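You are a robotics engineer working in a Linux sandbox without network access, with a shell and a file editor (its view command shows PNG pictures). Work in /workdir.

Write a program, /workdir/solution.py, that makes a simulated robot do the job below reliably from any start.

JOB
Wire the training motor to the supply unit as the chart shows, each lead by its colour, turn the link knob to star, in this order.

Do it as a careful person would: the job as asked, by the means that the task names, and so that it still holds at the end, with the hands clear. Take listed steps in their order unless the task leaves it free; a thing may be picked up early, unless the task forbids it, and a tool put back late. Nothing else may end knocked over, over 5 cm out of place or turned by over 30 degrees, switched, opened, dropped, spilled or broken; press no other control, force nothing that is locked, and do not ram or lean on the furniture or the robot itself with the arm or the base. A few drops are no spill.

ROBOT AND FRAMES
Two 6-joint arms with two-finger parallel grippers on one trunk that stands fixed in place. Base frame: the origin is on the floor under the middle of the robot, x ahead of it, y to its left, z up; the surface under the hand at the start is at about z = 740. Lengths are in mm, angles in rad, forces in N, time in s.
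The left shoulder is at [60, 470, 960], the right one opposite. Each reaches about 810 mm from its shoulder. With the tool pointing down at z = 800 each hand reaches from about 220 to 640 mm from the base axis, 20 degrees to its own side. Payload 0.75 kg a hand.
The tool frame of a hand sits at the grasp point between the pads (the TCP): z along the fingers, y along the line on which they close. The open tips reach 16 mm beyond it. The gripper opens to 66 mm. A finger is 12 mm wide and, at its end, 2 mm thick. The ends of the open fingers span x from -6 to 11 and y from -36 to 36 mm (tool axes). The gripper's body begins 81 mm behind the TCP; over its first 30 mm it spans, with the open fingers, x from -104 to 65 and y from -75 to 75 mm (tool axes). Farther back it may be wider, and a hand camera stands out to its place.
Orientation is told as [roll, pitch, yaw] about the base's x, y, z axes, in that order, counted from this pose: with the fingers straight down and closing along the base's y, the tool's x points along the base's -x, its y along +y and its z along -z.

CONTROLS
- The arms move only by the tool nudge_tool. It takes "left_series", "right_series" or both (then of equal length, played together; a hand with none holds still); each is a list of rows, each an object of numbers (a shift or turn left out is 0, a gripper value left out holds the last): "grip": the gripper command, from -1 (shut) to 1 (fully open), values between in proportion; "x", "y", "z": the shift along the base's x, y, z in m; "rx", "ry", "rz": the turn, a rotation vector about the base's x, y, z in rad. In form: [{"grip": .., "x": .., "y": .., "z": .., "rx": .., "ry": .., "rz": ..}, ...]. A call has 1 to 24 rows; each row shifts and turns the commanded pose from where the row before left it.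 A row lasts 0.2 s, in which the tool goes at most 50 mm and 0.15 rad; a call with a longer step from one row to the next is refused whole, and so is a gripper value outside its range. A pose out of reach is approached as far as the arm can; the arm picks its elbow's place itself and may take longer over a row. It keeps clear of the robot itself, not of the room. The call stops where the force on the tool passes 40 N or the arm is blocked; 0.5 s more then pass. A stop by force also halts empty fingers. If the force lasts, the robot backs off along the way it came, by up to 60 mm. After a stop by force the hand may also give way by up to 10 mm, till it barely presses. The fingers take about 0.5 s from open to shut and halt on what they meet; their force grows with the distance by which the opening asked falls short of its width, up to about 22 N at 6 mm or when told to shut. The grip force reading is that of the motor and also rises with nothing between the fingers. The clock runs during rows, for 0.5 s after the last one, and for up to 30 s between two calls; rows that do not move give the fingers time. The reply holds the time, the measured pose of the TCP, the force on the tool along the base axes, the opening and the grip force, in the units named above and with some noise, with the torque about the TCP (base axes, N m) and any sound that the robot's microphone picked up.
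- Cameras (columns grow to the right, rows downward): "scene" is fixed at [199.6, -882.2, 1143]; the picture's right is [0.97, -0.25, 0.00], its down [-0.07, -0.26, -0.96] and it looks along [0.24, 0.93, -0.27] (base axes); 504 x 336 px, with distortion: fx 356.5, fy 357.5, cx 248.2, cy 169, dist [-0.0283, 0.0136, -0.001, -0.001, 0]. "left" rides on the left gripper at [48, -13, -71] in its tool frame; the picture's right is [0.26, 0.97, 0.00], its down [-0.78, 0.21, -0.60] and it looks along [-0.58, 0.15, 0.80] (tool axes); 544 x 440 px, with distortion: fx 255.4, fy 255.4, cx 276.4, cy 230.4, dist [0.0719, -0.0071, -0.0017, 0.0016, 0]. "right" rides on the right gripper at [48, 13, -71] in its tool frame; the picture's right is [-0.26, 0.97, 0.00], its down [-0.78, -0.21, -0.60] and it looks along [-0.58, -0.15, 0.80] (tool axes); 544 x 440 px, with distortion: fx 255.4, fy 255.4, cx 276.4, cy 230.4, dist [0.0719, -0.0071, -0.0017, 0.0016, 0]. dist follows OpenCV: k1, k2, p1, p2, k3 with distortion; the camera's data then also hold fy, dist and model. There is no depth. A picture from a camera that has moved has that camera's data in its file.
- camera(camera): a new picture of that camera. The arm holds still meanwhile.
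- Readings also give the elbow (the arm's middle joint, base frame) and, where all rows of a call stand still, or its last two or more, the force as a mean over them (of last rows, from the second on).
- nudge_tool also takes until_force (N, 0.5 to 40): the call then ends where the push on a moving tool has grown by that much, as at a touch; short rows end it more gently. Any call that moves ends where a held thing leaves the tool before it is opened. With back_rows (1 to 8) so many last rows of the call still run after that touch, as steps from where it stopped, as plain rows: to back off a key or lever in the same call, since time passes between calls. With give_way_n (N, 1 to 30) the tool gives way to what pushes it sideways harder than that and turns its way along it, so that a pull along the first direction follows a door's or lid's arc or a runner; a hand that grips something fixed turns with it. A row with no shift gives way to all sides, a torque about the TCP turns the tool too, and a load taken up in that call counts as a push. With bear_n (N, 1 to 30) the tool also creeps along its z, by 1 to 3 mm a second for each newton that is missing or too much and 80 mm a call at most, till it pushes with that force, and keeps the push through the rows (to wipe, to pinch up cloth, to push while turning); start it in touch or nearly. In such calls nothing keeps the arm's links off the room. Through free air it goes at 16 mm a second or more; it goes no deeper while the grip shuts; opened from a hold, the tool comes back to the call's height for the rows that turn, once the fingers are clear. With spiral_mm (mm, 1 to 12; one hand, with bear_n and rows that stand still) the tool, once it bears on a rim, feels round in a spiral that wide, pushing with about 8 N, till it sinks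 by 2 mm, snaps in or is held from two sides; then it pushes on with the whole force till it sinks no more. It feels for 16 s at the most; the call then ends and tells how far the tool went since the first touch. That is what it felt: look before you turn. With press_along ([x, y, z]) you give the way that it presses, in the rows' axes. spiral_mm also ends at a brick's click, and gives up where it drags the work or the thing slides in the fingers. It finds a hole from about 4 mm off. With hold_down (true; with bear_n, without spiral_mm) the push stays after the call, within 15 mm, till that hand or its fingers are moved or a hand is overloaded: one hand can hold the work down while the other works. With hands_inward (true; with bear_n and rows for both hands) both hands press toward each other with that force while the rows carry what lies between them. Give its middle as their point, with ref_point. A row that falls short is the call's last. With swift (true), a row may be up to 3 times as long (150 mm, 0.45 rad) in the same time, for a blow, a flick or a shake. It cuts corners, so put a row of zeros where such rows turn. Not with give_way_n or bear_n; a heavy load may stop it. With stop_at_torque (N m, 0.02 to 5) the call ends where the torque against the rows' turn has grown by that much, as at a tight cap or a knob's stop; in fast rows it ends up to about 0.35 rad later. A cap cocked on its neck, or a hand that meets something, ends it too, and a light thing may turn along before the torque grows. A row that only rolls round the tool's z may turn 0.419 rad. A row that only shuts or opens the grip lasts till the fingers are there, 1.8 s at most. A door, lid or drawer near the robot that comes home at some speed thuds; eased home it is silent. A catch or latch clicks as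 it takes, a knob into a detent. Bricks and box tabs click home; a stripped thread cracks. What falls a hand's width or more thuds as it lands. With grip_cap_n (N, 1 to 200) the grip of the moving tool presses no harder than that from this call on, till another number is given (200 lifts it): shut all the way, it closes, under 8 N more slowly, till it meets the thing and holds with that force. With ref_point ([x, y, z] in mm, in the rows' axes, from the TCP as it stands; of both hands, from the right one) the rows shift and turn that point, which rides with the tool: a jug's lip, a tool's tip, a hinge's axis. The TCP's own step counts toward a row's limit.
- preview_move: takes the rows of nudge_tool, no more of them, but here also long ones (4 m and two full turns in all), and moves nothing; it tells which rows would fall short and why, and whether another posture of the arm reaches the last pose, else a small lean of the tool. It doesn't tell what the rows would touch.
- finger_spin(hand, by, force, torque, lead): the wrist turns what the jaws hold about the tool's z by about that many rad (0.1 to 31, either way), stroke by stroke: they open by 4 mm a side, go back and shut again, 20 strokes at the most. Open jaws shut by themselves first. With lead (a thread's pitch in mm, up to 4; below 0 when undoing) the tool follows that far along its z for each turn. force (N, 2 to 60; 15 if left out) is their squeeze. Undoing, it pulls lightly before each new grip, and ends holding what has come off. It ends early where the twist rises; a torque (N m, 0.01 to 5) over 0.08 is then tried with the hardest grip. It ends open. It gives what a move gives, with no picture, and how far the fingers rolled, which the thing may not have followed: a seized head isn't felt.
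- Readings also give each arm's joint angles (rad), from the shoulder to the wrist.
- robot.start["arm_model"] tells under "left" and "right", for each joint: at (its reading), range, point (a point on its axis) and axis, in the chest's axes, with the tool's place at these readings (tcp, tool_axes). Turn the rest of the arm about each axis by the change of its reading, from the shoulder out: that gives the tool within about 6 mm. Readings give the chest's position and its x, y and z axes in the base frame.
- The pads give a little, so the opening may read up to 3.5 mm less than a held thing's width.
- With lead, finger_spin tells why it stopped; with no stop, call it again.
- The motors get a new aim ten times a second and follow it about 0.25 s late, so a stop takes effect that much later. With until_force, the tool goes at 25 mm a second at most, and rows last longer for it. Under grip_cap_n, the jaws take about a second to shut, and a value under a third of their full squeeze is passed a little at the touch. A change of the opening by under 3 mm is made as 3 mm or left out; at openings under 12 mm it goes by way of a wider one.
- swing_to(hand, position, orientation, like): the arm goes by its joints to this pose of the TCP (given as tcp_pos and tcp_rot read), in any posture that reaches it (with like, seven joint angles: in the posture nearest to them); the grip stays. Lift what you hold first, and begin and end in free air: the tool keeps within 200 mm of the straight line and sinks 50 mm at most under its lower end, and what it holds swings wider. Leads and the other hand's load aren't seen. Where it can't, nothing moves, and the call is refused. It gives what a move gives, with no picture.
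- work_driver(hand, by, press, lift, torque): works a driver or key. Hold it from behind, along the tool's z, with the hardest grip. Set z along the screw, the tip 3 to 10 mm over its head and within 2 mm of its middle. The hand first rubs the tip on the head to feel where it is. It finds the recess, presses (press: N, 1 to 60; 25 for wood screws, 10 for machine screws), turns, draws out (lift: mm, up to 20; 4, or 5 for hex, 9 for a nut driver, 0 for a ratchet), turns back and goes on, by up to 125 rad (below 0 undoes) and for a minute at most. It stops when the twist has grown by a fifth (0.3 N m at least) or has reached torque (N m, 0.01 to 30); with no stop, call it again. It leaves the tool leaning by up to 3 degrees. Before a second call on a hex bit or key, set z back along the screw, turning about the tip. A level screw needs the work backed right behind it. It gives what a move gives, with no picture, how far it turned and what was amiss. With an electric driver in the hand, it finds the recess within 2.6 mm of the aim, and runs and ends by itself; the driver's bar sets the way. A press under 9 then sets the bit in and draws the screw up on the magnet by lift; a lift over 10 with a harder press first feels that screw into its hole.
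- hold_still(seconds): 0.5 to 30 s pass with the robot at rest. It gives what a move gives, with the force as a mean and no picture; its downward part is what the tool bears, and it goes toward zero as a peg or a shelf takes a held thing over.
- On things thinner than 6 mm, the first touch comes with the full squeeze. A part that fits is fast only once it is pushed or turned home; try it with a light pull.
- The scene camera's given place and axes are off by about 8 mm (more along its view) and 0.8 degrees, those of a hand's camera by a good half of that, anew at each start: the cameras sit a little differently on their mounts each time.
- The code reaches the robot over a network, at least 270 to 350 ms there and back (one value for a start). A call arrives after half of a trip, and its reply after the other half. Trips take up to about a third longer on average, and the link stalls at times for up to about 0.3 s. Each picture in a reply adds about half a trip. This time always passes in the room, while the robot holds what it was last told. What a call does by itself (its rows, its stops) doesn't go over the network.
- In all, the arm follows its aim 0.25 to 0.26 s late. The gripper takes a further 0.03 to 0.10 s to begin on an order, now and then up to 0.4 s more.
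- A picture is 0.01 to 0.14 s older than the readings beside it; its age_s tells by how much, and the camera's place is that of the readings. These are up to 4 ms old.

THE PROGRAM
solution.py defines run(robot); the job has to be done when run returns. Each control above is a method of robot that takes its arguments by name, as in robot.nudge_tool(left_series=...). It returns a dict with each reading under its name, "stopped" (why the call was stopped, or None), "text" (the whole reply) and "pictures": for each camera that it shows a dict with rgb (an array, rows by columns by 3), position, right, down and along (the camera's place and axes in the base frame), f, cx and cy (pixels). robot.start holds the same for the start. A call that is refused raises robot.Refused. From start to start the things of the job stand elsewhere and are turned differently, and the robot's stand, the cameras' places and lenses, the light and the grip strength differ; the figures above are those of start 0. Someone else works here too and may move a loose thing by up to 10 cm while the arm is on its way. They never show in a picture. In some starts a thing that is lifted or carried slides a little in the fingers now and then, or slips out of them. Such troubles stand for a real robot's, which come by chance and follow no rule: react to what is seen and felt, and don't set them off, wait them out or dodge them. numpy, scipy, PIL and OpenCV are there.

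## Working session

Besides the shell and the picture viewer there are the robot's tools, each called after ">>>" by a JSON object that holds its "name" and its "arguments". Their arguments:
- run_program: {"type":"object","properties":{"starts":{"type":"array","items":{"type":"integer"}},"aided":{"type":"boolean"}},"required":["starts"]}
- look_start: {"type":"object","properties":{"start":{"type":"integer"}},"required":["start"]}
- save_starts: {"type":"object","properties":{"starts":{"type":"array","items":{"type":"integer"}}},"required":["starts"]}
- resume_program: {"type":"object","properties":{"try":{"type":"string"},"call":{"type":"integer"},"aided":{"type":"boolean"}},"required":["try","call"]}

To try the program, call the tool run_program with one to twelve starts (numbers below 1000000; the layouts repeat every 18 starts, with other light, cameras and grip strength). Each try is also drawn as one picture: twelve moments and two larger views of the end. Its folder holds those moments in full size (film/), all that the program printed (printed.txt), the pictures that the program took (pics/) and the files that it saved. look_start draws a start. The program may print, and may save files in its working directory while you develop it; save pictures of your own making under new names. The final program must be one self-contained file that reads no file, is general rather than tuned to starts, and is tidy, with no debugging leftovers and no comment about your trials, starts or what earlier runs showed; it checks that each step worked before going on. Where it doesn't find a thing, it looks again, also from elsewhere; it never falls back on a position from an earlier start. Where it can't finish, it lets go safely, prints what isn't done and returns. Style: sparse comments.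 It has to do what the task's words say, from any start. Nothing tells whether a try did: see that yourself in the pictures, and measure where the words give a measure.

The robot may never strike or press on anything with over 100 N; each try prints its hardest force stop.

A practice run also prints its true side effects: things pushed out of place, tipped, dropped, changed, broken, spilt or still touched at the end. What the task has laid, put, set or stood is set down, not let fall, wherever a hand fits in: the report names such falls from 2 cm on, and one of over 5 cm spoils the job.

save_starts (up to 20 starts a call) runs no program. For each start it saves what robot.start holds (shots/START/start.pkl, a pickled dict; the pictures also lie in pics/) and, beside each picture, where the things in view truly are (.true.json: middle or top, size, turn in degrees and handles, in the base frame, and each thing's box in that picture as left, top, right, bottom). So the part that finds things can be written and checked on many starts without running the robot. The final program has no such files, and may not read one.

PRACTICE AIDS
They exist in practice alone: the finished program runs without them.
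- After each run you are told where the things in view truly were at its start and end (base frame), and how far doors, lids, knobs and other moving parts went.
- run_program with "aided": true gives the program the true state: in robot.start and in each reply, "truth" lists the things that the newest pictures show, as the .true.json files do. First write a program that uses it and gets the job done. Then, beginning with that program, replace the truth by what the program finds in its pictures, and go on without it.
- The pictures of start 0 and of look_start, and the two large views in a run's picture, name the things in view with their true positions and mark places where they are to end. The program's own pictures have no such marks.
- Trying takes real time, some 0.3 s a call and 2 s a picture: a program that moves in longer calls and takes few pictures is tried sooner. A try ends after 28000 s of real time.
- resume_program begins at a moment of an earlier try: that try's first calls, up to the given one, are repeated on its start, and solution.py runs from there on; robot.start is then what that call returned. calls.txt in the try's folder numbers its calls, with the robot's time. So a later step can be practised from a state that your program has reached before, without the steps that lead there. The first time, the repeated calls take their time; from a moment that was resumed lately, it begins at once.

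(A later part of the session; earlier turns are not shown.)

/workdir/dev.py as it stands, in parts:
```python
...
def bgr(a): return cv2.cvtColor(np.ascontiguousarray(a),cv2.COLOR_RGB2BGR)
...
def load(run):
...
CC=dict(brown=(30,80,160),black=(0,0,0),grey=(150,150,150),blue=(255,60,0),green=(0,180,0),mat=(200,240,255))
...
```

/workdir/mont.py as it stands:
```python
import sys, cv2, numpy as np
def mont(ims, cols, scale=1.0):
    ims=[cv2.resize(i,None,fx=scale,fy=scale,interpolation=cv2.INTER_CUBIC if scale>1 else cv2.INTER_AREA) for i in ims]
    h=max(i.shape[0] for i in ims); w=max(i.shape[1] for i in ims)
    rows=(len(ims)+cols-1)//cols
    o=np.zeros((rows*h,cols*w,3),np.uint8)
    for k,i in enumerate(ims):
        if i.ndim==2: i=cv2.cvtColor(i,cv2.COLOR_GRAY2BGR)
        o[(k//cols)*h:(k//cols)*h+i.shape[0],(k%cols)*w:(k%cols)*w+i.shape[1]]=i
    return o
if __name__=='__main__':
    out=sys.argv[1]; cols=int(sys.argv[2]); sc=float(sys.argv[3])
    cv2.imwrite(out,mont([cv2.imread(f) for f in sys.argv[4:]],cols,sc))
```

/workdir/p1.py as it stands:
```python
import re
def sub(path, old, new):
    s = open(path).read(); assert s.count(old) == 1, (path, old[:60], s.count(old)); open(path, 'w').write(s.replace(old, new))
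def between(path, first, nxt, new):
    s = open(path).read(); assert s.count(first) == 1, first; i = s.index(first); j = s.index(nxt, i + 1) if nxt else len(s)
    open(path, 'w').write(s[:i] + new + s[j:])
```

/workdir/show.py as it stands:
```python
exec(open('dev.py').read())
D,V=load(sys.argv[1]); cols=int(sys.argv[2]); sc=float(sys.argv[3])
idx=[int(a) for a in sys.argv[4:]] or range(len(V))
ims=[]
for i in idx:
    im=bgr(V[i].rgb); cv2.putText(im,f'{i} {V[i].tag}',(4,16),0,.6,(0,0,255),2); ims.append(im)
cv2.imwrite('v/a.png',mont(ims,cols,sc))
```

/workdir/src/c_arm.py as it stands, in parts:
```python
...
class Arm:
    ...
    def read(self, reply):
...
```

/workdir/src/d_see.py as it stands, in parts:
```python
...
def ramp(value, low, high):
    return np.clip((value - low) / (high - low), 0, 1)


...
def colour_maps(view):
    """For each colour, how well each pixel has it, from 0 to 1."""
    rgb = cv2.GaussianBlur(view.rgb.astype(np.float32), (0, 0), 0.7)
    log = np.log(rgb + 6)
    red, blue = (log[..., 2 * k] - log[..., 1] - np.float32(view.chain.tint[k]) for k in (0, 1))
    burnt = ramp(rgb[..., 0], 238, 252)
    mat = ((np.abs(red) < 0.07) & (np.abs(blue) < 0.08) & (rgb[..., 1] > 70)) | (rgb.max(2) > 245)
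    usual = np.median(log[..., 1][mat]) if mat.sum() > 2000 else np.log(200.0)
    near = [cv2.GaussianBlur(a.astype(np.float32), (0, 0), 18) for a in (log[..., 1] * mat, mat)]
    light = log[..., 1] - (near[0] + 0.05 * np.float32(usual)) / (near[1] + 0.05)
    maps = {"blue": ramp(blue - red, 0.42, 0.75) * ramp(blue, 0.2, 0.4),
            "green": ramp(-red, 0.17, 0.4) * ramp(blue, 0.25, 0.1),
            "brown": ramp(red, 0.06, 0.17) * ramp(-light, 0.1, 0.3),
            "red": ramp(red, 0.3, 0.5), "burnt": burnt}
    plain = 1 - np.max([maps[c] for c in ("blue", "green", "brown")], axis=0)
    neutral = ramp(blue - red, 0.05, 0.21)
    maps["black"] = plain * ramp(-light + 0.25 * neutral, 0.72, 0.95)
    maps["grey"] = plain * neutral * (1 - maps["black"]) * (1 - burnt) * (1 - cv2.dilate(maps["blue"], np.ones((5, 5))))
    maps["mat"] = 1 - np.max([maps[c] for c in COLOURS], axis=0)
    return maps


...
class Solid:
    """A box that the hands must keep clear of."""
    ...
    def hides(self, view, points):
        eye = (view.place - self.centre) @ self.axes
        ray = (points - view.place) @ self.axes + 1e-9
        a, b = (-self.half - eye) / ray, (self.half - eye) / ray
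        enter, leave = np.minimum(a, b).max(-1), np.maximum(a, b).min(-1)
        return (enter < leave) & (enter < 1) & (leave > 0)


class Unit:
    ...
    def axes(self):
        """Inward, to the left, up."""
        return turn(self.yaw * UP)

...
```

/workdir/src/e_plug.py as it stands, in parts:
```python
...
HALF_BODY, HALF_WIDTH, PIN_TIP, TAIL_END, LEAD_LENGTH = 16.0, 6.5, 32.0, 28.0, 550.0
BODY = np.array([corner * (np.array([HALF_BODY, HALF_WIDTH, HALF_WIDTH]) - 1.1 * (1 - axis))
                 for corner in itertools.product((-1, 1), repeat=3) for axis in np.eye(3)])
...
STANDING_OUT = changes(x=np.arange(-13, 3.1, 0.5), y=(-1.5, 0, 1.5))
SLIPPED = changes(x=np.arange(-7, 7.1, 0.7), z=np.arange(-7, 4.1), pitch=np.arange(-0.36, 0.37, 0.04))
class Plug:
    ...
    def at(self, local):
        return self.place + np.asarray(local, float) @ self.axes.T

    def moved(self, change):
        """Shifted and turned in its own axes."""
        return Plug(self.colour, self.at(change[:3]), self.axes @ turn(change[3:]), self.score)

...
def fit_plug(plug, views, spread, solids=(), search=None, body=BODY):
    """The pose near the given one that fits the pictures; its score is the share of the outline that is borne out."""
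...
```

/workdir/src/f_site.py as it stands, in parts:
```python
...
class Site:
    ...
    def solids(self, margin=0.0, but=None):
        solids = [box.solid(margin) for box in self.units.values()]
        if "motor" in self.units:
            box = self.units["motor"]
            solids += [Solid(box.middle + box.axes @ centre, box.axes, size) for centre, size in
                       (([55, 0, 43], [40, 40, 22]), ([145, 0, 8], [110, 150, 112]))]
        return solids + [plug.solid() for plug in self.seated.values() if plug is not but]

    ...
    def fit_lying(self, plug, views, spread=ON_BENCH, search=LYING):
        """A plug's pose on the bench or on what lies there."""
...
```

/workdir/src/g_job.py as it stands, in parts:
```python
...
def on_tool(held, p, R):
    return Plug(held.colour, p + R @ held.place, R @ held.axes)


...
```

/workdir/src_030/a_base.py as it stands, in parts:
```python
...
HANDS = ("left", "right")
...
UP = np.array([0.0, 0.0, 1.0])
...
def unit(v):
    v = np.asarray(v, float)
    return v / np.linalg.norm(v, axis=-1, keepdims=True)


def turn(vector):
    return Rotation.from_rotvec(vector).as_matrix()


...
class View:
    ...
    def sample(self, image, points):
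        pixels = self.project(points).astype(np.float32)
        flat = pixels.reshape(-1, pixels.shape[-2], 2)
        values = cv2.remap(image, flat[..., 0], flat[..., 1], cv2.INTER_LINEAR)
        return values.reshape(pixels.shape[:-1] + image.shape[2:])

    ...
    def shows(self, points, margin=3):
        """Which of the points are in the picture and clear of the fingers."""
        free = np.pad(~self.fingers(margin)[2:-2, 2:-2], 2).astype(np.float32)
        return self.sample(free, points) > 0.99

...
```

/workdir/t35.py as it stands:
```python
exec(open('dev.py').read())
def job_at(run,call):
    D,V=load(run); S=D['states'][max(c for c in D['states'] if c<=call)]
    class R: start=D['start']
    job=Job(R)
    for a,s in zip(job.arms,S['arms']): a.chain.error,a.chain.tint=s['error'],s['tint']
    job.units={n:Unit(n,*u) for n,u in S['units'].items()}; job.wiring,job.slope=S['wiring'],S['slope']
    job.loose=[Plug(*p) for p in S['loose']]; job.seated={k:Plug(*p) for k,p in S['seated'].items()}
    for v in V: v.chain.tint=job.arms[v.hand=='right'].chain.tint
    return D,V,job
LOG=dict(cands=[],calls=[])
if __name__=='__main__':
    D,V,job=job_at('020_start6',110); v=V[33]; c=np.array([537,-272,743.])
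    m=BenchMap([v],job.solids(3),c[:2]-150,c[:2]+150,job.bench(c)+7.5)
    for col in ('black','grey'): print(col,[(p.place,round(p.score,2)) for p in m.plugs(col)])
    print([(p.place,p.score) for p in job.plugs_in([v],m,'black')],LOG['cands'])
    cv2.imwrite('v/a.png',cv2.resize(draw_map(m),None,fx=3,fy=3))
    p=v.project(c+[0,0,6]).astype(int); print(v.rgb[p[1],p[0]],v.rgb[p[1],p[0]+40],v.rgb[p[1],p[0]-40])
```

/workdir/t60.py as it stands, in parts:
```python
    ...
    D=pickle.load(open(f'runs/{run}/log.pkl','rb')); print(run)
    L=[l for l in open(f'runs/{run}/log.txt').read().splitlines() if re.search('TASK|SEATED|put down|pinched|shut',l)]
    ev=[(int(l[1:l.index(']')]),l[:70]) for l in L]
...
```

```bash
cd /workdir && python show.py 038_start48 3 0.9 73 74 75 76 78 79; cat t64.py; cat dev.py
```

```text
exec(open('t35.py').read().split("if __name__")[0])
def note(*a): pass
# RUN r idx:x,y ... : crops with colour maps
D,V=load(sys.argv[1]); S=D['states'][max(D['states'])]; r=int(sys.argv[2]); ims=[]
for v in V: v.chain.tint=S['arms'][v.hand=='right']['tint']
for a in sys.argv[3:]:
    i,xy=a.split(':'); v=V[int(i)]; c=tuple(map(float,np.round(np.clip(v.project(np.array([*map(float,xy.split(',')),748.])[:3]),0,[543,439]))+.5))
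    M=colour_maps(v); cm=np.clip(sum(M[k][...,None]*np.array(CC[k]) for k in CC)/np.maximum(sum(M[k] for k in CC),1e-3)[...,None],0,255).astype(np.uint8)
    pair=[cv2.resize(cv2.getRectSubPix(im,(2*r,2*r),c),(260,260),interpolation=cv2.INTER_CUBIC) for im in (bgr(v.rgb),cm)]
    cv2.putText(pair[0],f'{i} {v.tag}',(4,16),0,.5,(0,0,255),1); ims.append(np.vstack(pair))
cv2.imwrite('v/a.png',mont(ims,6,1)); print([a['tint'] for a in S['arms']])
import glob,pickle,time,sys,json
for f in sorted(glob.glob('/workdir/src/*.py')): exec(compile(open(f).read(),f,'exec'))
from mont import mont
np.set_printoptions(precision=2,suppress=True,linewidth=220)
def load0(run):
    D=pickle.load(open(f'/workdir/runs/{run}/log.pkl','rb'))
    ch={h:Chain(D['start'],h) for h in HANDS}
    V=[View(l[2]['pictures'][l[1]],ch[l[1]],np.array(l[3][l[1]+'_joint angles'])[JOINTS],l[3][l[1]+'_gripper_width']) for l in D['log']]
    return D,ch,V
def bgr(a): return cv2.cvtColor(np.ascontiguousarray(a),cv2.COLOR_RGB2BGR)
def errstr(e): return f'off {np.degrees(e[:6])} cam {e[6:9]} {np.degrees(e[9:])}'
def load(run):
    import copy
    d=(glob.glob(f'/workdir/runs/{run}') or glob.glob(f'/workdir/runs/{run}*'))[0]
    D=pickle.load(open(d+'/log.pkl','rb'))
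    ch={h:Chain(D['start'],h) for h in HANDS};V=[]
    D['calls']=[(n,k,pickle.loads(o) if isinstance(o,bytes) else o) for n,k,o in D['calls']]
    for r in D['views']:
        if isinstance(r['rgb'],int): r['rgb']=np.array(np.memmap(d+'/rgb.bin',np.uint8,'r').reshape(-1,440,544,3)[r['rgb']])
        v=View.__new__(View);v.__dict__.update(r);v.chain=copy.copy(ch[r['hand']]);v.chain.error=r['error'];v.update();V.append(v)
    return D,V
def note(*a): print(*a)
def keep(*a,**k): pass
def load10(s,run='010'):
    D,V=load(f'{run}_start{s}')
    ch={h:Chain(D['start'],h) for h in HANDS}
    for h in HANDS: ch[h].error=D['err'][h]
    for v in V: v.chain=ch[v.hand]; v.update()
    T=D['truth']; P=[]
    for t in T:
        if t['name'].endswith('plug'):
            c=np.array(t['centre']); L=[u for u in T if u['name']==t['name'].replace('plug','lead')]
            e=min(L[0]['corners'],key=lambda q:np.linalg.norm(q-c)); P.append((t['name'].split()[0],c,unit(c-e)))
    kn=np.array([t for t in T if t['name']=='link knob'][0]['pivot'])
    return D,V,ch,P,kn
def loadc(s,run='010'):
    D,V,ch,P,kn=load10(s,run); C=pickle.load(open(f'/workdir/runs/{run}_start{s}/cal.pkl','rb'))
    for h in ch: ch[h].error=C['err'][h]; ch[h].tint=C['tint'][h]
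    for v in V: v.update()
    return D,V,ch,P,kn,{n:Unit(n,*a) for n,a in C['U'].items()},C['marks']
def dots(im,v,X,col=(0,0,255),r=2,sc=1):
    for p in v.project(np.array(X,float).reshape(-1,3)): cv2.circle(im,tuple(np.round(((p+.5)*sc-.5)*8).astype(int)),r*8,col,-1,cv2.LINE_AA,3)
CC=dict(brown=(30,80,160),black=(0,0,0),grey=(150,150,150),blue=(255,60,0),green=(0,180,0),mat=(200,240,255))
def draw_map(m):
    im=sum(m.maps[c][...,None]*np.array(CC[c]) for c in CC)/np.maximum(sum(m.maps.values()),1e-3)[...,None]+(1-m.known[...,None])*[255,200,255]
    return np.ascontiguousarray(np.clip(im,0,255).astype(np.uint8))
def crop(v,plug,txt='',r=60,sc=2,more=()):
    im=cv2.resize(bgr(v.rgb),None,fx=sc,fy=sc,interpolation=cv2.INTER_CUBIC)
    for p,col in list(more)+[(plug,(0,0,255))]:
        L=outline(p,v)[0]
        if len(L):
            for q in v.project(p.at(L)):
                x,y=np.round((q+.5)*sc-.5).astype(int)
                if 0<=y<im.shape[0] and 0<=x<im.shape[1]: im[y,x]=col
    c=np.clip(v.project(plug.place),0,[543,439]); im=cv2.getRectSubPix(im,(2*r*sc,2*r*sc),tuple(map(float,np.round(c*sc)+.5)))
    cv2.putText(im,txt,(2,12),0,.42,(255,0,255),1); return im
```

View /workdir/v/a.png

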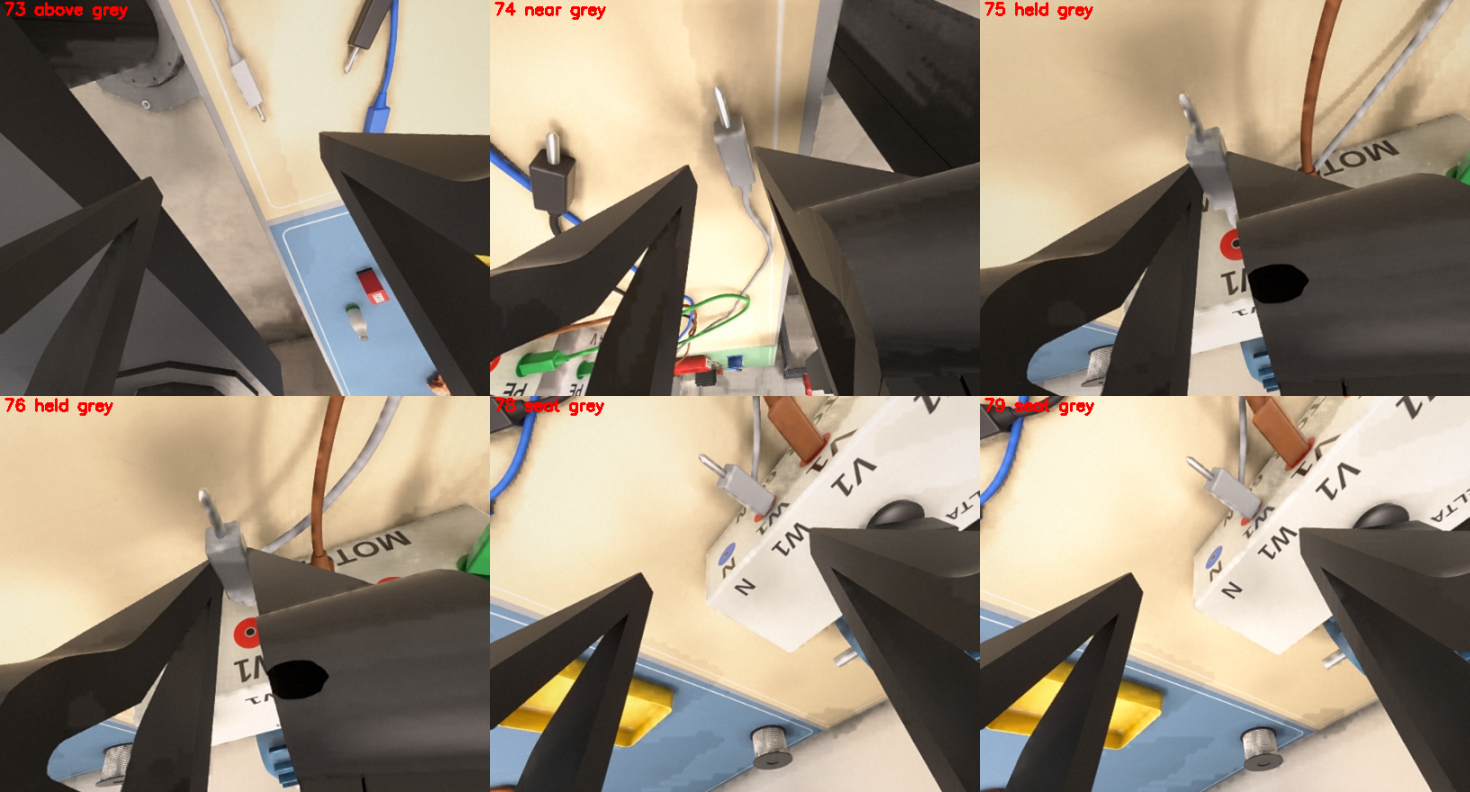

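```bash
cd /workdir && cat > t80.py <<'E'
import glob,re,sys,collections
import numpy as np
S=collections.defaultdict(list)
for f in sorted(sum([glob.glob(f'runs/{r}_start*/log.txt') for r in sys.argv[1:]],[])):
    col=None
    for l in open(f):
        w=l.split()
        if len(w)<3: continue
        if w[1]=='TASK': col=w[2]
        if w[1]=='near':
            m=re.search(r'\] ([\d.]+) ([\d.]+) (T|$)',l[l.index('near'):].rstrip()+' ')
            if m: S['near',col].append((float(m[1]),f[5:-8],w[0])); S['check',col].append((float(m[2]),f[5:-8],w[0]))
        if w[1]=='hold': S['hold',col].append((float(w[3]),f[5:-8],w[0]))
        if w[1]=='inspect': S['inspect',w[3]].append((float(w[5]),f[5:-8],w[0]))
        if w[1]=='NOSNAP': print(f,l.strip())
for k in sorted(S):
    a=sorted(S[k]); print(k,len(a),np.percentile([x[0] for x in a],[5,25,50]).round(2),[f'{x[0]} {x[1]}{x[2]}' for x in a[:5]])
E
python t80.py 030 032 038; cat t35.py; cat t71.py
```

```text
runs/038_start148/log.txt [88] NOSNAP supply green T[467 -50 788] t90
runs/038_start48/log.txt [407] NOSNAP motor grey T[504 -60 799] t106
runs/038_start48/log.txt [426] NOSNAP motor grey T[504 -59 799] t105
('check', 'black') 80 [0.73 0.95 1.  ] ['0.57 030_start19[398]', '0.68 030_start19[427]', '0.68 038_start109[373]', '0.72 038_start148[182]', '0.73 032_start42[241]']
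('check', 'blue') 64 [0.97 1.   1.  ] ['0.91 030_start32[353]', '0.93 032_start44[361]', '0.93 032_start47[94]', '0.97 032_start42[325]', '0.97 038_start134[352]']
('check', 'brown') 75 [0.87 0.99 1.  ] ['0.8 038_start48[120]', '0.85 030_start19[457]', '0.85 030_start23[300]', '0.86 032_start48[401]', '0.87 032_start48[150]']
('check', 'green') 61 [0.94 0.98 1.  ] ['0.86 038_start48[67]', '0.88 032_start48[252]', '0.92 032_start47[67]', '0.94 030_start23[242]', '0.94 030_start25[257]']
('check', 'grey') 69 [0.71 0.82 0.92] ['0.28 030_start35[318]', '0.4 030_start33[314]', '0.51 030_start19[313]', '0.7 032_start47[123]', '0.73 030_start19[362]']
('hold', 'black') 60 [0.9  0.98 1.  ] ['0.49 032_start47[189]', '0.62 032_start47[176]', '0.8 032_start42[250]', '0.9 030_start19[213]', '0.9 032_start45[175]']
('hold', 'blue') 59 [1. 1. 1.] ['0.96 038_start131[385]', '1.0 030_start19[119]', '1.0 030_start19[493]', '1.0 030_start20[103]', '1.0 030_start20[365]']
('hold', 'brown') 62 [0.98 1.   1.  ] ['0.96 032_start42[458]', '0.98 030_start20[201]', '0.98 030_start35[189]', '0.98 032_start40[176]', '0.98 032_start42[278]']
('hold', 'green') 61 [1. 1. 1.] ['0.96 032_start42[75]', '0.98 032_start48[130]', '0.98 038_start109[75]', '1.0 030_start19[341]', '1.0 030_start19[75]']
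('hold', 'grey') 65 [0.68 0.93 0.98] ['0.14 032_start49[181]', '0.54 038_start48[368]', '0.61 038_start48[392]', '0.64 038_start48[405]', '0.82 032_start49[199]']
('inspect', 'black') 56 [0.74 0.82 0.94] ['0.66 030_start32[379]', '0.7 030_start28[375]', '0.73 030_start20[383]', '0.74 032_start42[559]', '0.74 038_start169[383]']
('inspect', 'blue') 56 [0.96 0.98 0.99] ['0.95 030_start28[372]', '0.95 038_start48[488]', '0.96 030_start28[375]', '0.96 032_start49[437]', '0.96 038_start174[372]']
('inspect', 'brown') 56 [0.94 0.98 0.99] ['0.93 032_start49[441]', '0.93 038_start109[512]', '0.94 030_start19[512]', '0.94 032_start44[389]', '0.95 030_start32[379]']
('inspect', 'green') 57 [0.95 0.97 0.99] ['0.95 032_start37[470]', '0.95 032_start39[370]', '0.95 032_start49[439]', '0.95 038_start129[372]', '0.96 030_start25[393]']
('inspect', 'grey') 58 [0.75 0.9  0.93] ['0.7 038_start109[512]', '0.73 038_start48[410]', '0.74 038_start48[488]', '0.75 038_start48[429]', '0.78 030_start32[376]']
('near', 'black') 80 [0.81 0.9  0.99] ['0.6 030_start19[398]', '0.79 032_start42[241]', '0.8 038_start109[373]', '0.81 030_start19[427]', '0.81 038_start134[251]']
('near', 'blue') 64 [0.96 1.   1.  ] ['0.86 030_start32[353]', '0.91 032_start47[94]', '0.96 032_start42[325]', '0.96 032_start44[361]', '0.96 038_start134[352]']
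('near', 'brown') 75 [0.92 0.98 1.  ] ['0.88 038_start148[436]', '0.91 030_start23[300]', '0.91 032_start47[329]', '0.91 038_start48[120]', '0.92 030_start19[457]']
('near', 'green') 61 [0.95 0.97 1.  ] ['0.9 038_start48[67]', '0.91 032_start37[67]', '0.94 032_start47[67]', '0.95 030_start25[257]', '0.96 030_start19[281]']
('near', 'grey') 69 [0.67 0.86 0.93] ['0.4 030_start35[318]', '0.41 030_start33[314]', '0.57 038_start48[360]', '0.6 030_start19[313]', '0.77 038_start131[165]']
exec(open('dev.py').read())
def job_at(run,call):
    D,V=load(run); S=D['states'][max(c for c in D['states'] if c<=call)]
    class R: start=D['start']
    job=Job(R)
    for a,s in zip(job.arms,S['arms']): a.chain.error,a.chain.tint=s['error'],s['tint']
    job.units={n:Unit(n,*u) for n,u in S['units'].items()}; job.wiring,job.slope=S['wiring'],S['slope']
    job.loose=[Plug(*p) for p in S['loose']]; job.seated={k:Plug(*p) for k,p in S['seated'].items()}
    for v in V: v.chain.tint=job.arms[v.hand=='right'].chain.tint
    return D,V,job
LOG=dict(cands=[],calls=[])
if __name__=='__main__':
    D,V,job=job_at('020_start6',110); v=V[33]; c=np.array([537,-272,743.])
    m=BenchMap([v],job.solids(3),c[:2]-150,c[:2]+150,job.bench(c)+7.5)
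    for col in ('black','grey'): print(col,[(p.place,round(p.score,2)) for p in m.plugs(col)])
    print([(p.place,p.score) for p in job.plugs_in([v],m,'black')],LOG['cands'])
    cv2.imwrite('v/a.png',cv2.resize(draw_map(m),None,fx=3,fy=3))
    p=v.project(c+[0,0,6]).astype(int); print(v.rgb[p[1],p[0]],v.rgb[p[1],p[0]+40],v.rgb[p[1],p[0]-40])
exec(open('t35.py').read().split("if __name__")[0])
def note(*a): pass
ims=[]
for a in sys.argv[1:]:
    run,i=a.split(':'); i=int(i); D,V=load(run); v=V[i]; D,V,job=job_at(run,v.call); v=V[i]; col=v.tag.split()[1]
    c=v.place+v.tool@SIGHT*(v.place[2]-746)/-(v.tool@SIGHT)[2]
    m=BenchMap([v],job.solids(3),c[:2]-150,c[:2]+150,job.bench(c)+7.5); LOG['cands']=[]
    print(a,c,[(p.place[:2].astype(int).tolist(),round(p.score,2)) for p in m.plugs(col)]); F=job.plugs_in([v],m,col); print([(p.place.astype(int).tolist(),round(p.score,2)) for p in F]); print([(x[2].astype(int).tolist(),round(x[3],2),round(x[4],2)) for x in LOG['cands']])
    im=draw_map(m); im[m.on_mat<0.5]=im[m.on_mat<0.5]*0.7
    for p in m.plugs(col)[:6]:
        k=tuple(((p.place[:2]-m.low)/m.CELL).round().astype(int)[::-1].tolist()); cv2.putText(im,f'{p.score:.2f}',k,0,.3,(0,0,255))
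    ims+=[bgr(v.rgb),cv2.resize(im,(544,440))]
cv2.imwrite('v/a.png',mont(ims,4,0.8))
```

```bash
cd /workdir && python t71.py 038_start48:73 && cat t52.py
```

```text
038_start48:73 [ 294.35 -158.66  746.  ] [([286, -134], np.float32(0.7)), ([328, -279], np.float32(0.67)), ([272, -186], np.float32(0.61)), ([251, -89], np.float32(0.46))]
[([287, -137, 746], np.float32(1.14))]
[([287, -137, 746], np.float32(0.7), 0.79), ([274, -185, 746], np.float32(0.61), 0.4)]
exec(open('t35.py').read().split("if __name__")[0])
from multiprocessing import Pool
def note(*a): pass
def one(run):
    D,V=load(run); groups=[]; out=[]
    for v in V:
        if v.tag in('survey','sockets'):
            if groups and v.call-groups[-1][-1].call<6: groups[-1].append(v)
            else: groups.append([v])
    for g in groups:
        later=[c for c in D['states'] if c>=g[-1].call]
        if not later: continue
        _,V2,job=job_at(run,min(later)); W=[v for v in V2 if g[0].call<=v.call<=g[-1].call]
        for v in W: v.chain.error=job.arms[v.hand=='right'].chain.error; v.update()
        m=BenchMap(W,job.solids(4),(190,-560),(640,560),job.bench([400,0])+7.5); line=''
        for col in COLOURS:
            T=[np.array(t['centre']) for c in D['calls'][g[0].call:g[-1].call] for t in c[2].get('truth',[]) if t['name']==col+' plug' and t['centre'][2]<775]
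            F=job.plugs_in(W,m,col) if job.open_sockets(col) else []
            ok=[bool(T) and min(np.linalg.norm(p.at([8,0,0])-t) for t in T)<14 for p in F]
            real=[p.score for p,k in zip(F,ok) if k]; false=[p.score for p,k in zip(F,ok) if not k]
            if len(real)<len(job.open_sockets(col)): line+=f' MISSING {col}{T[-1:]}{V.index(g[0])}:{V.index(g[-1])}'
            if real and min(real)<1.35: line+=f' {col} {min(real):.2f}'
            if false and max(false)>1.0: line+=f' {col}X{max(false):.2f}{[p for p,k in zip(F,ok) if not k][0].place[:2].astype(int)}'
        out.append(f'[{g[-1].call}]{line}')
    return run+' '+' | '.join(out)
if __name__=='__main__':
    with Pool(2) as P:
        for l in P.imap(one,[d.split('/')[1] for a in sys.argv[1:] for d in sorted(glob.glob(f'runs/{a}_start*'))]): print(l)
```

View /workdir/v/a.png

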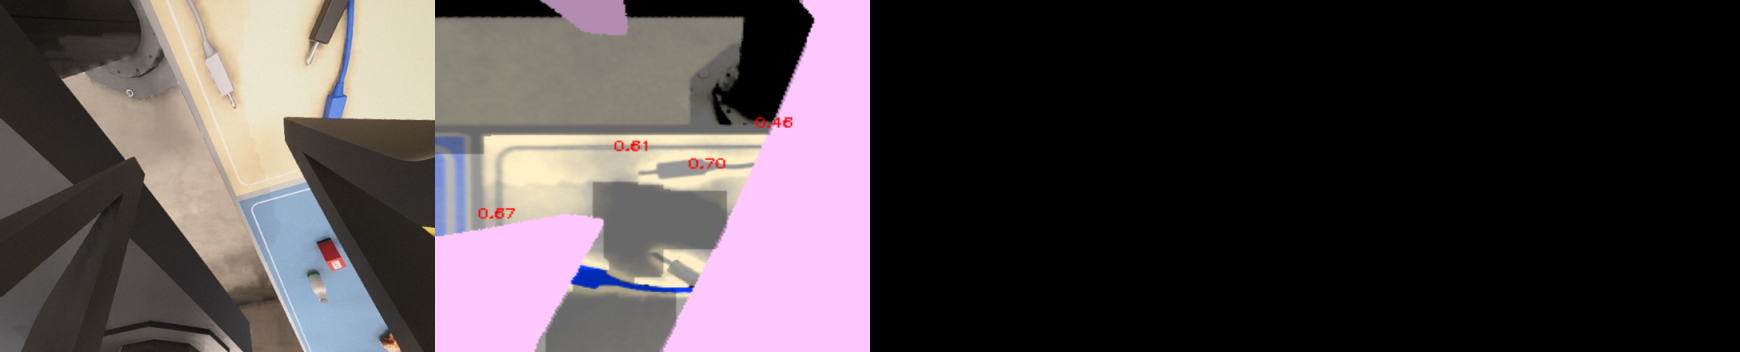

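```bash
cd /workdir && cat > t81.py <<'E'
exec(open('t35.py').read().split("if __name__")[0])
def note(*a): pass
run,i=sys.argv[1].split(':'); i=int(i); D,V=load(run); v=V[i]; D,V,job=job_at(run,v.call); v=V[i]
M=colour_maps(v); cm=np.clip(sum(M[k][...,None]*np.array(CC[k]) for k in CC)/np.maximum(sum(M[k] for k in CC),1e-3)[...,None],0,255).astype(np.uint8)
print(v.chain.tint)
for y in range(10,200,30): print([v.rgb[y,x].tolist() for x in range(240,420,30)])
cv2.imwrite('v/a.png',mont([bgr(v.rgb),cm],2,1.4))
E
python t81.py 038_start48:73
```

```text
[ 0.14 -0.21]
[[188, 176, 171], [232, 214, 180], [232, 218, 186], [234, 227, 203], [233, 227, 206], [232, 215, 182]]
[[228, 204, 168], [232, 212, 176], [235, 223, 195], [233, 227, 205], [233, 228, 206], [87, 70, 50]]
[[233, 216, 182], [221, 210, 208], [234, 227, 204], [236, 230, 210], [234, 227, 204], [211, 200, 195]]
[[234, 213, 172], [219, 209, 204], [233, 216, 182], [235, 229, 208], [234, 228, 206], [232, 224, 201]]
[[176, 166, 159], [234, 212, 175], [235, 215, 178], [236, 229, 208], [235, 228, 206], [235, 223, 193]]
[[192, 174, 156], [235, 222, 192], [237, 220, 187], [237, 224, 193], [76, 63, 54], [87, 74, 62]]
[[187, 169, 151], [191, 174, 157], [237, 216, 181], [237, 216, 180], [236, 218, 184], [64, 57, 51]]
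```

View /workdir/v/a.png

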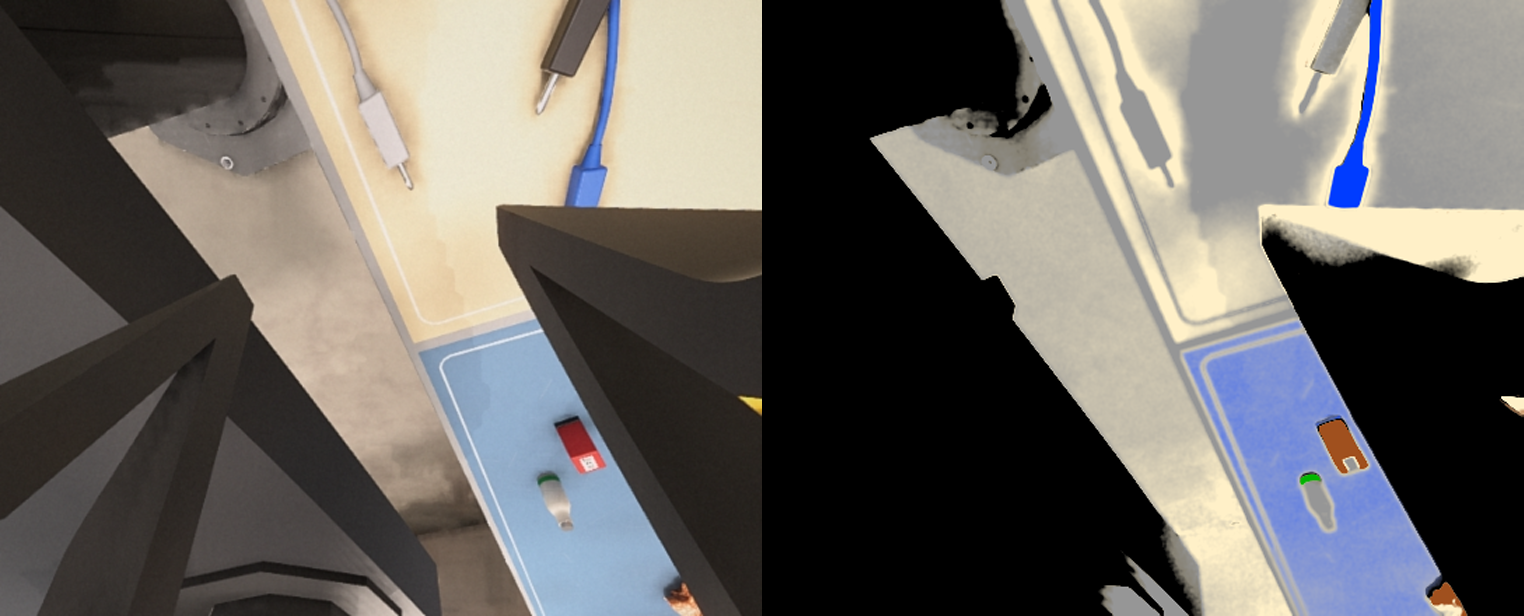

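```bash
cd /workdir && cat > t82.py <<'E'
exec(open('dev.py').read())
for d in sorted(sum([glob.glob(f'runs/{a}_start*') for a in sys.argv[1:]],[])):
    D=pickle.load(open(d+'/log.pkl','rb')); A=np.memmap(d+'/rgb.bin',np.uint8,'r').reshape(-1,440,544,3); line=d[5:]
    for h in HANDS:
        T=[]
        for r in D['views']:
            if r['hand']==h:
                im=cv2.blur(np.array(A[r['rgb']]),(5,5))[::3,::3].reshape(-1,3); top=np.percentile(im,99.7,axis=0)
                T.append([*top,np.mean(im[:,0]>top[0]-7)])
        T=np.array(T); flat=T[T[:,3]>0.08]
        line+=f' | {h[0]} top {np.percentile(T[:,0],[5,50,95]).astype(int)} flat {len(flat)}/{len(T)} {np.percentile(flat[:,0],[0,50,100]).astype(int) if len(flat) else ""}'
    print(line)
E
python t82.py 032 038
```

```text
032_start36 | l top [253 255 255] flat 20/37 [255 255 255] | r top [243 255 255] flat 21/38 [255 255 255]
032_start37 | l top [255 255 255] flat 46/53 [255 255 255] | r top [248 255 255] flat 35/49 [251 255 255]
032_start39 | l top [229 240 255] flat 3/37 [230 233 255] | r top [246 255 255] flat 28/37 [251 255 255]
032_start40 | l top [213 243 255] flat 0/37  | r top [209 236 255] flat 0/41 
032_start42 | l top [226 253 255] flat 4/77 [255 255 255] | r top [228 254 255] flat 8/76 [228 255 255]
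032_start44 | l top [216 242 255] flat 0/35  | r top [222 243 254] flat 1/41 [234 234 234]
032_start45 | l top [254 255 255] flat 27/37 [255 255 255] | r top [190 203 222] flat 2/37 [199 204 210]
032_start47 | l top [213 235 255] flat 1/41 [220 220 220] | r top [211 229 245] flat 3/37 [216 219 238]
032_start48 | l top [255 255 255] flat 155/156 [252 255 255] | r top [248 255 255] flat 135/140 [240 255 255]
032_start49 | l top [224 250 255] flat 4/48 [252 255 255] | r top [221 241 254] flat 0/38 
038_start109 | l top [192 205 219] flat 5/50 [202 206 211] | r top [198 216 232] flat 0/60 
038_start129 | l top [197 221 240] flat 3/37 [208 228 254] | r top [234 251 255] flat 2/37 [255 255 255]
038_start131 | l top [214 239 255] flat 0/37  | r top [213 235 255] flat 0/39 
038_start132 | l top [255 255 255] flat 37/37 [255 255 255] | r top [251 255 255] flat 26/42 [255 255 255]
038_start134 | l top [255 255 255] flat 33/35 [245 255 255] | r top [249 255 255] flat 39/42 [248 255 255]
038_start148 | l top [217 251 255] flat 14/57 [238 255 255] | r top [255 255 255] flat 58/60 [255 255 255]
038_start169 | l top [255 255 255] flat 37/37 [255 255 255] | r top [250 255 255] flat 25/39 [255 255 255]
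038_start174 | l top [217 236 255] flat 1/35 [218 218 218] | r top [221 239 254] flat 5/38 [204 224 234]
038_start178 | l top [204 219 240] flat 0/37  | r top [224 242 254] flat 2/38 [224 225 227]
038_start48 | l top [255 255 255] flat 39/39 [255 255 255] | r top [246 255 255] flat 46/52 [237 255 255]
```

```bash
cd /workdir && cp -r src src_038 && python - <<'E'
from p1 import *
sub('src/d_see.py','''    burnt = ramp(rgb[..., 0], 238, 252)
    mat = ((np.abs(red) < 0.07) & (np.abs(blue) < 0.08) & (rgb[..., 1] > 70)) | (rgb.max(2) > 245)
''','''    burnt = ramp(rgb[..., 0] - max(232, np.percentile(rgb[::3, ::3, 0], 99.5)), -17, -3)
    mat = ((np.abs(red) < 0.07) & (np.abs(blue) < 0.08) & (rgb[..., 1] > 70)) | (rgb.max(2) > 245) | (burnt > 0.6)
''')
E
python t81.py 038_start48:73 >/dev/null; python t71.py 038_start48:73; cat > t83.py <<'E'
exec(open('t35.py').read().split("if __name__")[0])
from multiprocessing import Pool
def note(*a): pass
def rev(p): return p.moved([0,0,0,0,0,np.pi])
def one(run):
    D,V=load(run); out=[]; S=D['states'][max(D['states'])]
    _,V,job=job_at(run,10**6)
    for i,v in enumerate(V):
        w=v.tag.split()
        if w[0] not in('above','near','held','seat') or w[1] not in ('grey','black'): continue
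        col=w[1]; st=D['states'][max(c for c in D['states'] if c<=v.call)]; job.seated={k:Plug(*p) for k,p in st['seated'].items()}
        if w[0] in ('above','near'):
            C=[c for c in D['cands'] if c[1]==col and v.call-12<=c[0]<=v.call]
            T=[t for t in D['calls'][v.call-1][2].get('truth',[]) if t['name']==col+' plug' and t['centre'][2]<775]
            L=[t for t in D['calls'][v.call-1][2].get('truth',[]) if t['name']==col+' lead']
            if not T or not L: continue
            t=min(T,key=lambda t:np.linalg.norm(t['centre']-v.tcp)); c=np.array(t['centre'])
            e=min(L[0]['corners'],key=lambda q:np.linalg.norm(q-c)); d=unit((c-e)*[1,1,0]); ax=turn(np.arctan2(d[1],d[0])*UP)
            g=Plug(col,c-8*d,ax)
            if not v.shows(g.at(BODY)).all(): continue
            a=job.fit_lying(job.fit_lying(g,[v]),[v]); b=job.fit_lying(rev(a),[v])
        elif w[0]=='held':
            g=on_tool(Plug(col,*v.held),v.tcp,v.tool); f=lambda g:fit_plug(g,[v],(3,0.4,2,0.02,0.08,0.02),search=SLIPPED)
            a=f(g); b=f(rev(g))
        else:
            k=min([k for k in v.seated if k[1]==col],key=lambda k:np.linalg.norm(v.seated[k][0]-v.tcp)); home=Plug(col,*v.seated[k]); job.seated={}
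            f=lambda g:fit_plug(g,[v],(8,1,1,0.1,0.03,0.03),job.solids(),STANDING_OUT); a=f(home); b=f(rev(home))
        out.append((w[0],col,round(a.score,2),round(b.score,2),f'{run}:{i}'))
    return out
if __name__=='__main__':
    with Pool(2) as P: R=sum(P.map(one,[d.split('/')[1] for a in sys.argv[1:] for d in sorted(glob.glob(f'runs/{a}_start*'))]),[])
    for k in sorted({r[:2] for r in R}):
        a=sorted([r for r in R if r[:2]==k],key=lambda r:r[2]-r[3]); print(k,len(a),np.percentile([r[2]-r[3] for r in a],[10,50,90]).round(2),[r[2:] for r in a[:6]])
E
time python t83.py 032 038
```

```text
038_start48:73 [ 294.35 -158.66  746.  ] [([286, -137], np.float32(1.02)), ([319, -281], np.float32(0.78)), ([289, -281], np.float32(0.58)), ([251, -89], np.float32(0.46))]
[([287, -139, 744], np.float32(1.51)), ([319, -278, 745], np.float32(1.02))]
[([287, -139, 744], np.float32(1.02), 1.0), ([319, -278, 745], np.float32(0.78), 0.63), ([290, -278, 745], np.float32(0.58), 0.61)]
('above', 'black') 66 [-0.12  0.07  0.14] [(0.33, 0.93, '038_start169:39'), (0.32, 0.89, '032_start45:39'), (0.35, 0.9, '038_start178:36'), (0.38, 0.8, '032_start40:58'), (0.57, 0.97, '038_start148:44'), (0.78, 0.98, '038_start148:43')]
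('above', 'grey') 59 [-0.08  0.05  0.13] [(0.71, 0.98, '038_start178:39'), (0.19, 0.3, '032_start47:34'), (0.22, 0.32, '038_start131:39'), (0.88, 0.98, '032_start40:34'), (0.83, 0.92, '038_start169:36'), (0.61, 0.7, '032_start42:54')]
('held', 'black') 41 [0.03 0.1  0.17] [(0.49, 0.75, '032_start47:42'), (0.98, 1.0, '038_start48:46'), (0.95, 0.95, '032_start37:73'), (1.0, 0.97, '032_start47:45'), (1.0, 0.97, '038_start131:38'), (1.0, 0.95, '032_start39:39')]
('held', 'grey') 44 [-0.02  0.14  0.27] [(0.61, 0.94, '038_start48:76'), (0.64, 0.96, '038_start48:77'), (0.54, 0.84, '038_start48:75'), (0.14, 0.29, '032_start49:43'), (0.93, 0.97, '038_start174:39'), (0.96, 0.94, '038_start48:39')]
('near', 'black') 37 [0.02 0.08 0.11] [(0.17, 0.52, '038_start169:40'), (0.56, 0.79, '032_start40:59'), (0.94, 0.96, '038_start178:59'), (0.9, 0.88, '032_start44:57'), (0.93, 0.91, '038_start129:57'), (0.1, 0.07, '038_start131:37')]
('near', 'grey') 36 [-0.02  0.06  0.11] [(0.84, 0.94, '038_start134:35'), (0.82, 0.9, '038_start134:61'), (0.86, 0.89, '032_start44:61'), (0.83, 0.85, '038_start178:69'), (0.9, 0.91, '038_start109:97'), (0.92, 0.92, '038_start109:76')]
('seat', 'grey') 21 [0.   0.04 0.08] [(0.75, 0.82, '038_start48:79'), (0.74, 0.77, '038_start48:78'), (0.85, 0.85, '032_start37:97'), (0.95, 0.95, '038_start48:88'), (0.91, 0.9, '032_start40:75'), (0.93, 0.92, '032_start42:150')]
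real	0m38.447s
user	1m14.325s
sys	0m1.367s
```

```bash
cd /workdir && cat > t84.py <<'E'
exec(open('t35.py').read().split("if __name__")[0])
from multiprocessing import Pool
def note(*a): pass
def rev(p): return p.moved([0,0,0,0,0,np.pi])
def tailness(plug,view):
    maps=colour_maps(view); own=maps[plug.colour]
    body=Solid(plug.place,plug.axes,[2*HALF_BODY,2*HALF_WIDTH+1,2*HALF_WIDTH+1]); res=[]
    for end in (-1,1):
        # width across the line of sight
        side=unit(np.cross(plug.axes[:,0],plug.place-view.place))
        pts=plug.at([[end*x,0,0] for x in (18,19,20,21,22)])[:,None]+np.arange(-7,7.1,0.5)[:,None]*side
        ok=view.shows(pts).all(1)&~body.hides(view,pts).any(1)
        prof=view.sample(own,pts)
        bg=np.minimum(prof[:,:3].mean(1),prof[:,-3:].mean(1))
        w=((prof-bg[:,None]).clip(0)/np.maximum(prof.max(1)-bg,0.3)[:,None]).sum(1)*0.5
        res.append(np.median(w[ok]) if ok.any() else np.nan)
    return res
def one(run):
    D,V=load(run); out=[]
    _,V,job=job_at(run,10**6); txt=open(f'runs/{run}/log.txt').read().split('\n')
    for i,v in enumerate(V):
        w=v.tag.split()
        if w[0] not in('near','held','seat') or w[1] not in ('grey',): continue
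        col=w[1]; st=D['states'][max(c for c in D['states'] if c<=v.call)]; job.seated={k:Plug(*p) for k,p in st['seated'].items()}
        if w[0] in ('near',):
            l=[l for l in txt if l.startswith(f'[{v.call}] near')][0]; c=np.array(l.split('[')[2].split(']')[0].split(),float)
            d=unit(-v.tool[:,0]*[1,1,0]); g=Plug(col,c,turn(np.arctan2(d[1],d[0])*UP))
            a=job.fit_lying(job.fit_lying(g,[v]),[v]); P=[(v,a,'near'),(V[i-1],job.fit_lying(a,[V[i-1]]),'above')]
        elif w[0]=='held':
            g=on_tool(Plug(col,*v.held),v.tcp,v.tool); P=[(v,fit_plug(g,[v],(3,0.4,2,0.02,0.08,0.02),search=SLIPPED),'held')]
        else:
            k=min([k for k in v.seated if k[1]==col],key=lambda k:np.linalg.norm(v.seated[k][0]-v.tcp)); home=Plug(col,*v.seated[k]); job.seated={}
            P=[(v,fit_plug(home,[v],(8,1,1,0.1,0.03,0.03),job.solids(),STANDING_OUT),'seat')]
        for u,a,kind in P: out.append((kind,*np.round(tailness(a,u),1).tolist(),round(a.score,2),f'{run}:{V.index(u)}'))
    return out
if __name__=='__main__':
    with Pool(2) as P: R=sum(P.map(one,[d.split('/')[1] for a in sys.argv[1:] for d in sorted(glob.glob(f'runs/{a}_start*'))]),[])
    for k in sorted({r[0] for r in R}):
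        a=sorted([r for r in R if r[0]==k],key=lambda r:np.nan_to_num(r[1],nan=99)); print(k,len(a),np.nanpercentile([r[1] for r in a],[10,50,90]).round(2),np.nanpercentile([r[2] for r in a],[10,50,90]).round(2),np.isnan([r[1:3] for r in a]).sum(0),[r[1:] for r in a[:8]])
E
time python t84.py 030 032 038 2>&1 | grep -v Warn
```

```text
  return _nanquantile_unchecked(
above 69 [7.18 7.9  8.3 ] [2.58 3.3  4.2 ] [0 0] [(1.7999999523162842, 4.199999809265137, 1.0, '038_start109:75'), (3.0999999046325684, 7.800000190734863, 0.89, '038_start48:73'), (5.5, 3.200000047683716, 0.71, '030_start19:65'), (6.699999809265137, 2.200000047683716, 0.97, '032_start39:34'), (6.900000095367432, 2.5, 0.89, '030_start32:34'), (7.099999904632568, 3.5999999046325684, 0.9, '038_start131:39'), (7.099999904632568, 3.299999952316284, 0.97, '038_start178:39'), (7.199999809265137, 3.0, 1.0, '030_start32:65')]
held 65 [4.58 6.2  7.56] [nan nan nan] [ 0 65] [(2.9, nan, 0.54, '038_start48:75'), (3.0, nan, 0.64, '038_start48:77'), (3.4, nan, 0.61, '038_start48:76'), (4.2, nan, 1.0, '038_start169:66'), (4.5, nan, 1.0, '030_start25:66'), (4.5, nan, 1.0, '032_start47:36'), (4.5, nan, 1.0, '032_start47:70'), (4.7, nan, 1.0, '030_start23:66')]
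near 69 [6.96 7.9  8.82] [nan nan nan] [ 0 69] [(0.0, nan, 0.88, '038_start109:76'), (2.1, nan, 0.81, '030_start19:66'), (4.2, nan, 0.78, '038_start48:74'), (6.4, nan, 0.91, '038_start109:97'), (6.5, nan, 0.92, '030_start32:66'), (6.6, nan, 0.78, '030_start19:73'), (6.8, nan, 0.92, '030_start22:35'), (7.0, nan, 0.86, '030_start22:65')]
seat 30 [6.97 7.4  7.8 ] [0.   0.05 2.25] [0 0] [(3.0, 6.0, 0.74, '038_start48:78'), (3.200000047683716, 5.900000095367432, 0.75, '038_start48:79'), (6.699999809265137, 0.10000000149011612, 0.98, '030_start32:72'), (7.0, 0.0, 0.98, '032_start39:69'), (7.199999809265137, 0.0, 0.98, '030_start19:91'), (7.300000190734863, 2.200000047683716, 0.98, '030_start25:73'), (7.300000190734863, 0.0, 0.97, '032_start44:73'), (7.300000190734863, 0.5, 0.93, '032_start47:75')]
real	0m25.959s
user	0m49.435s
sys	0m1.203s
```

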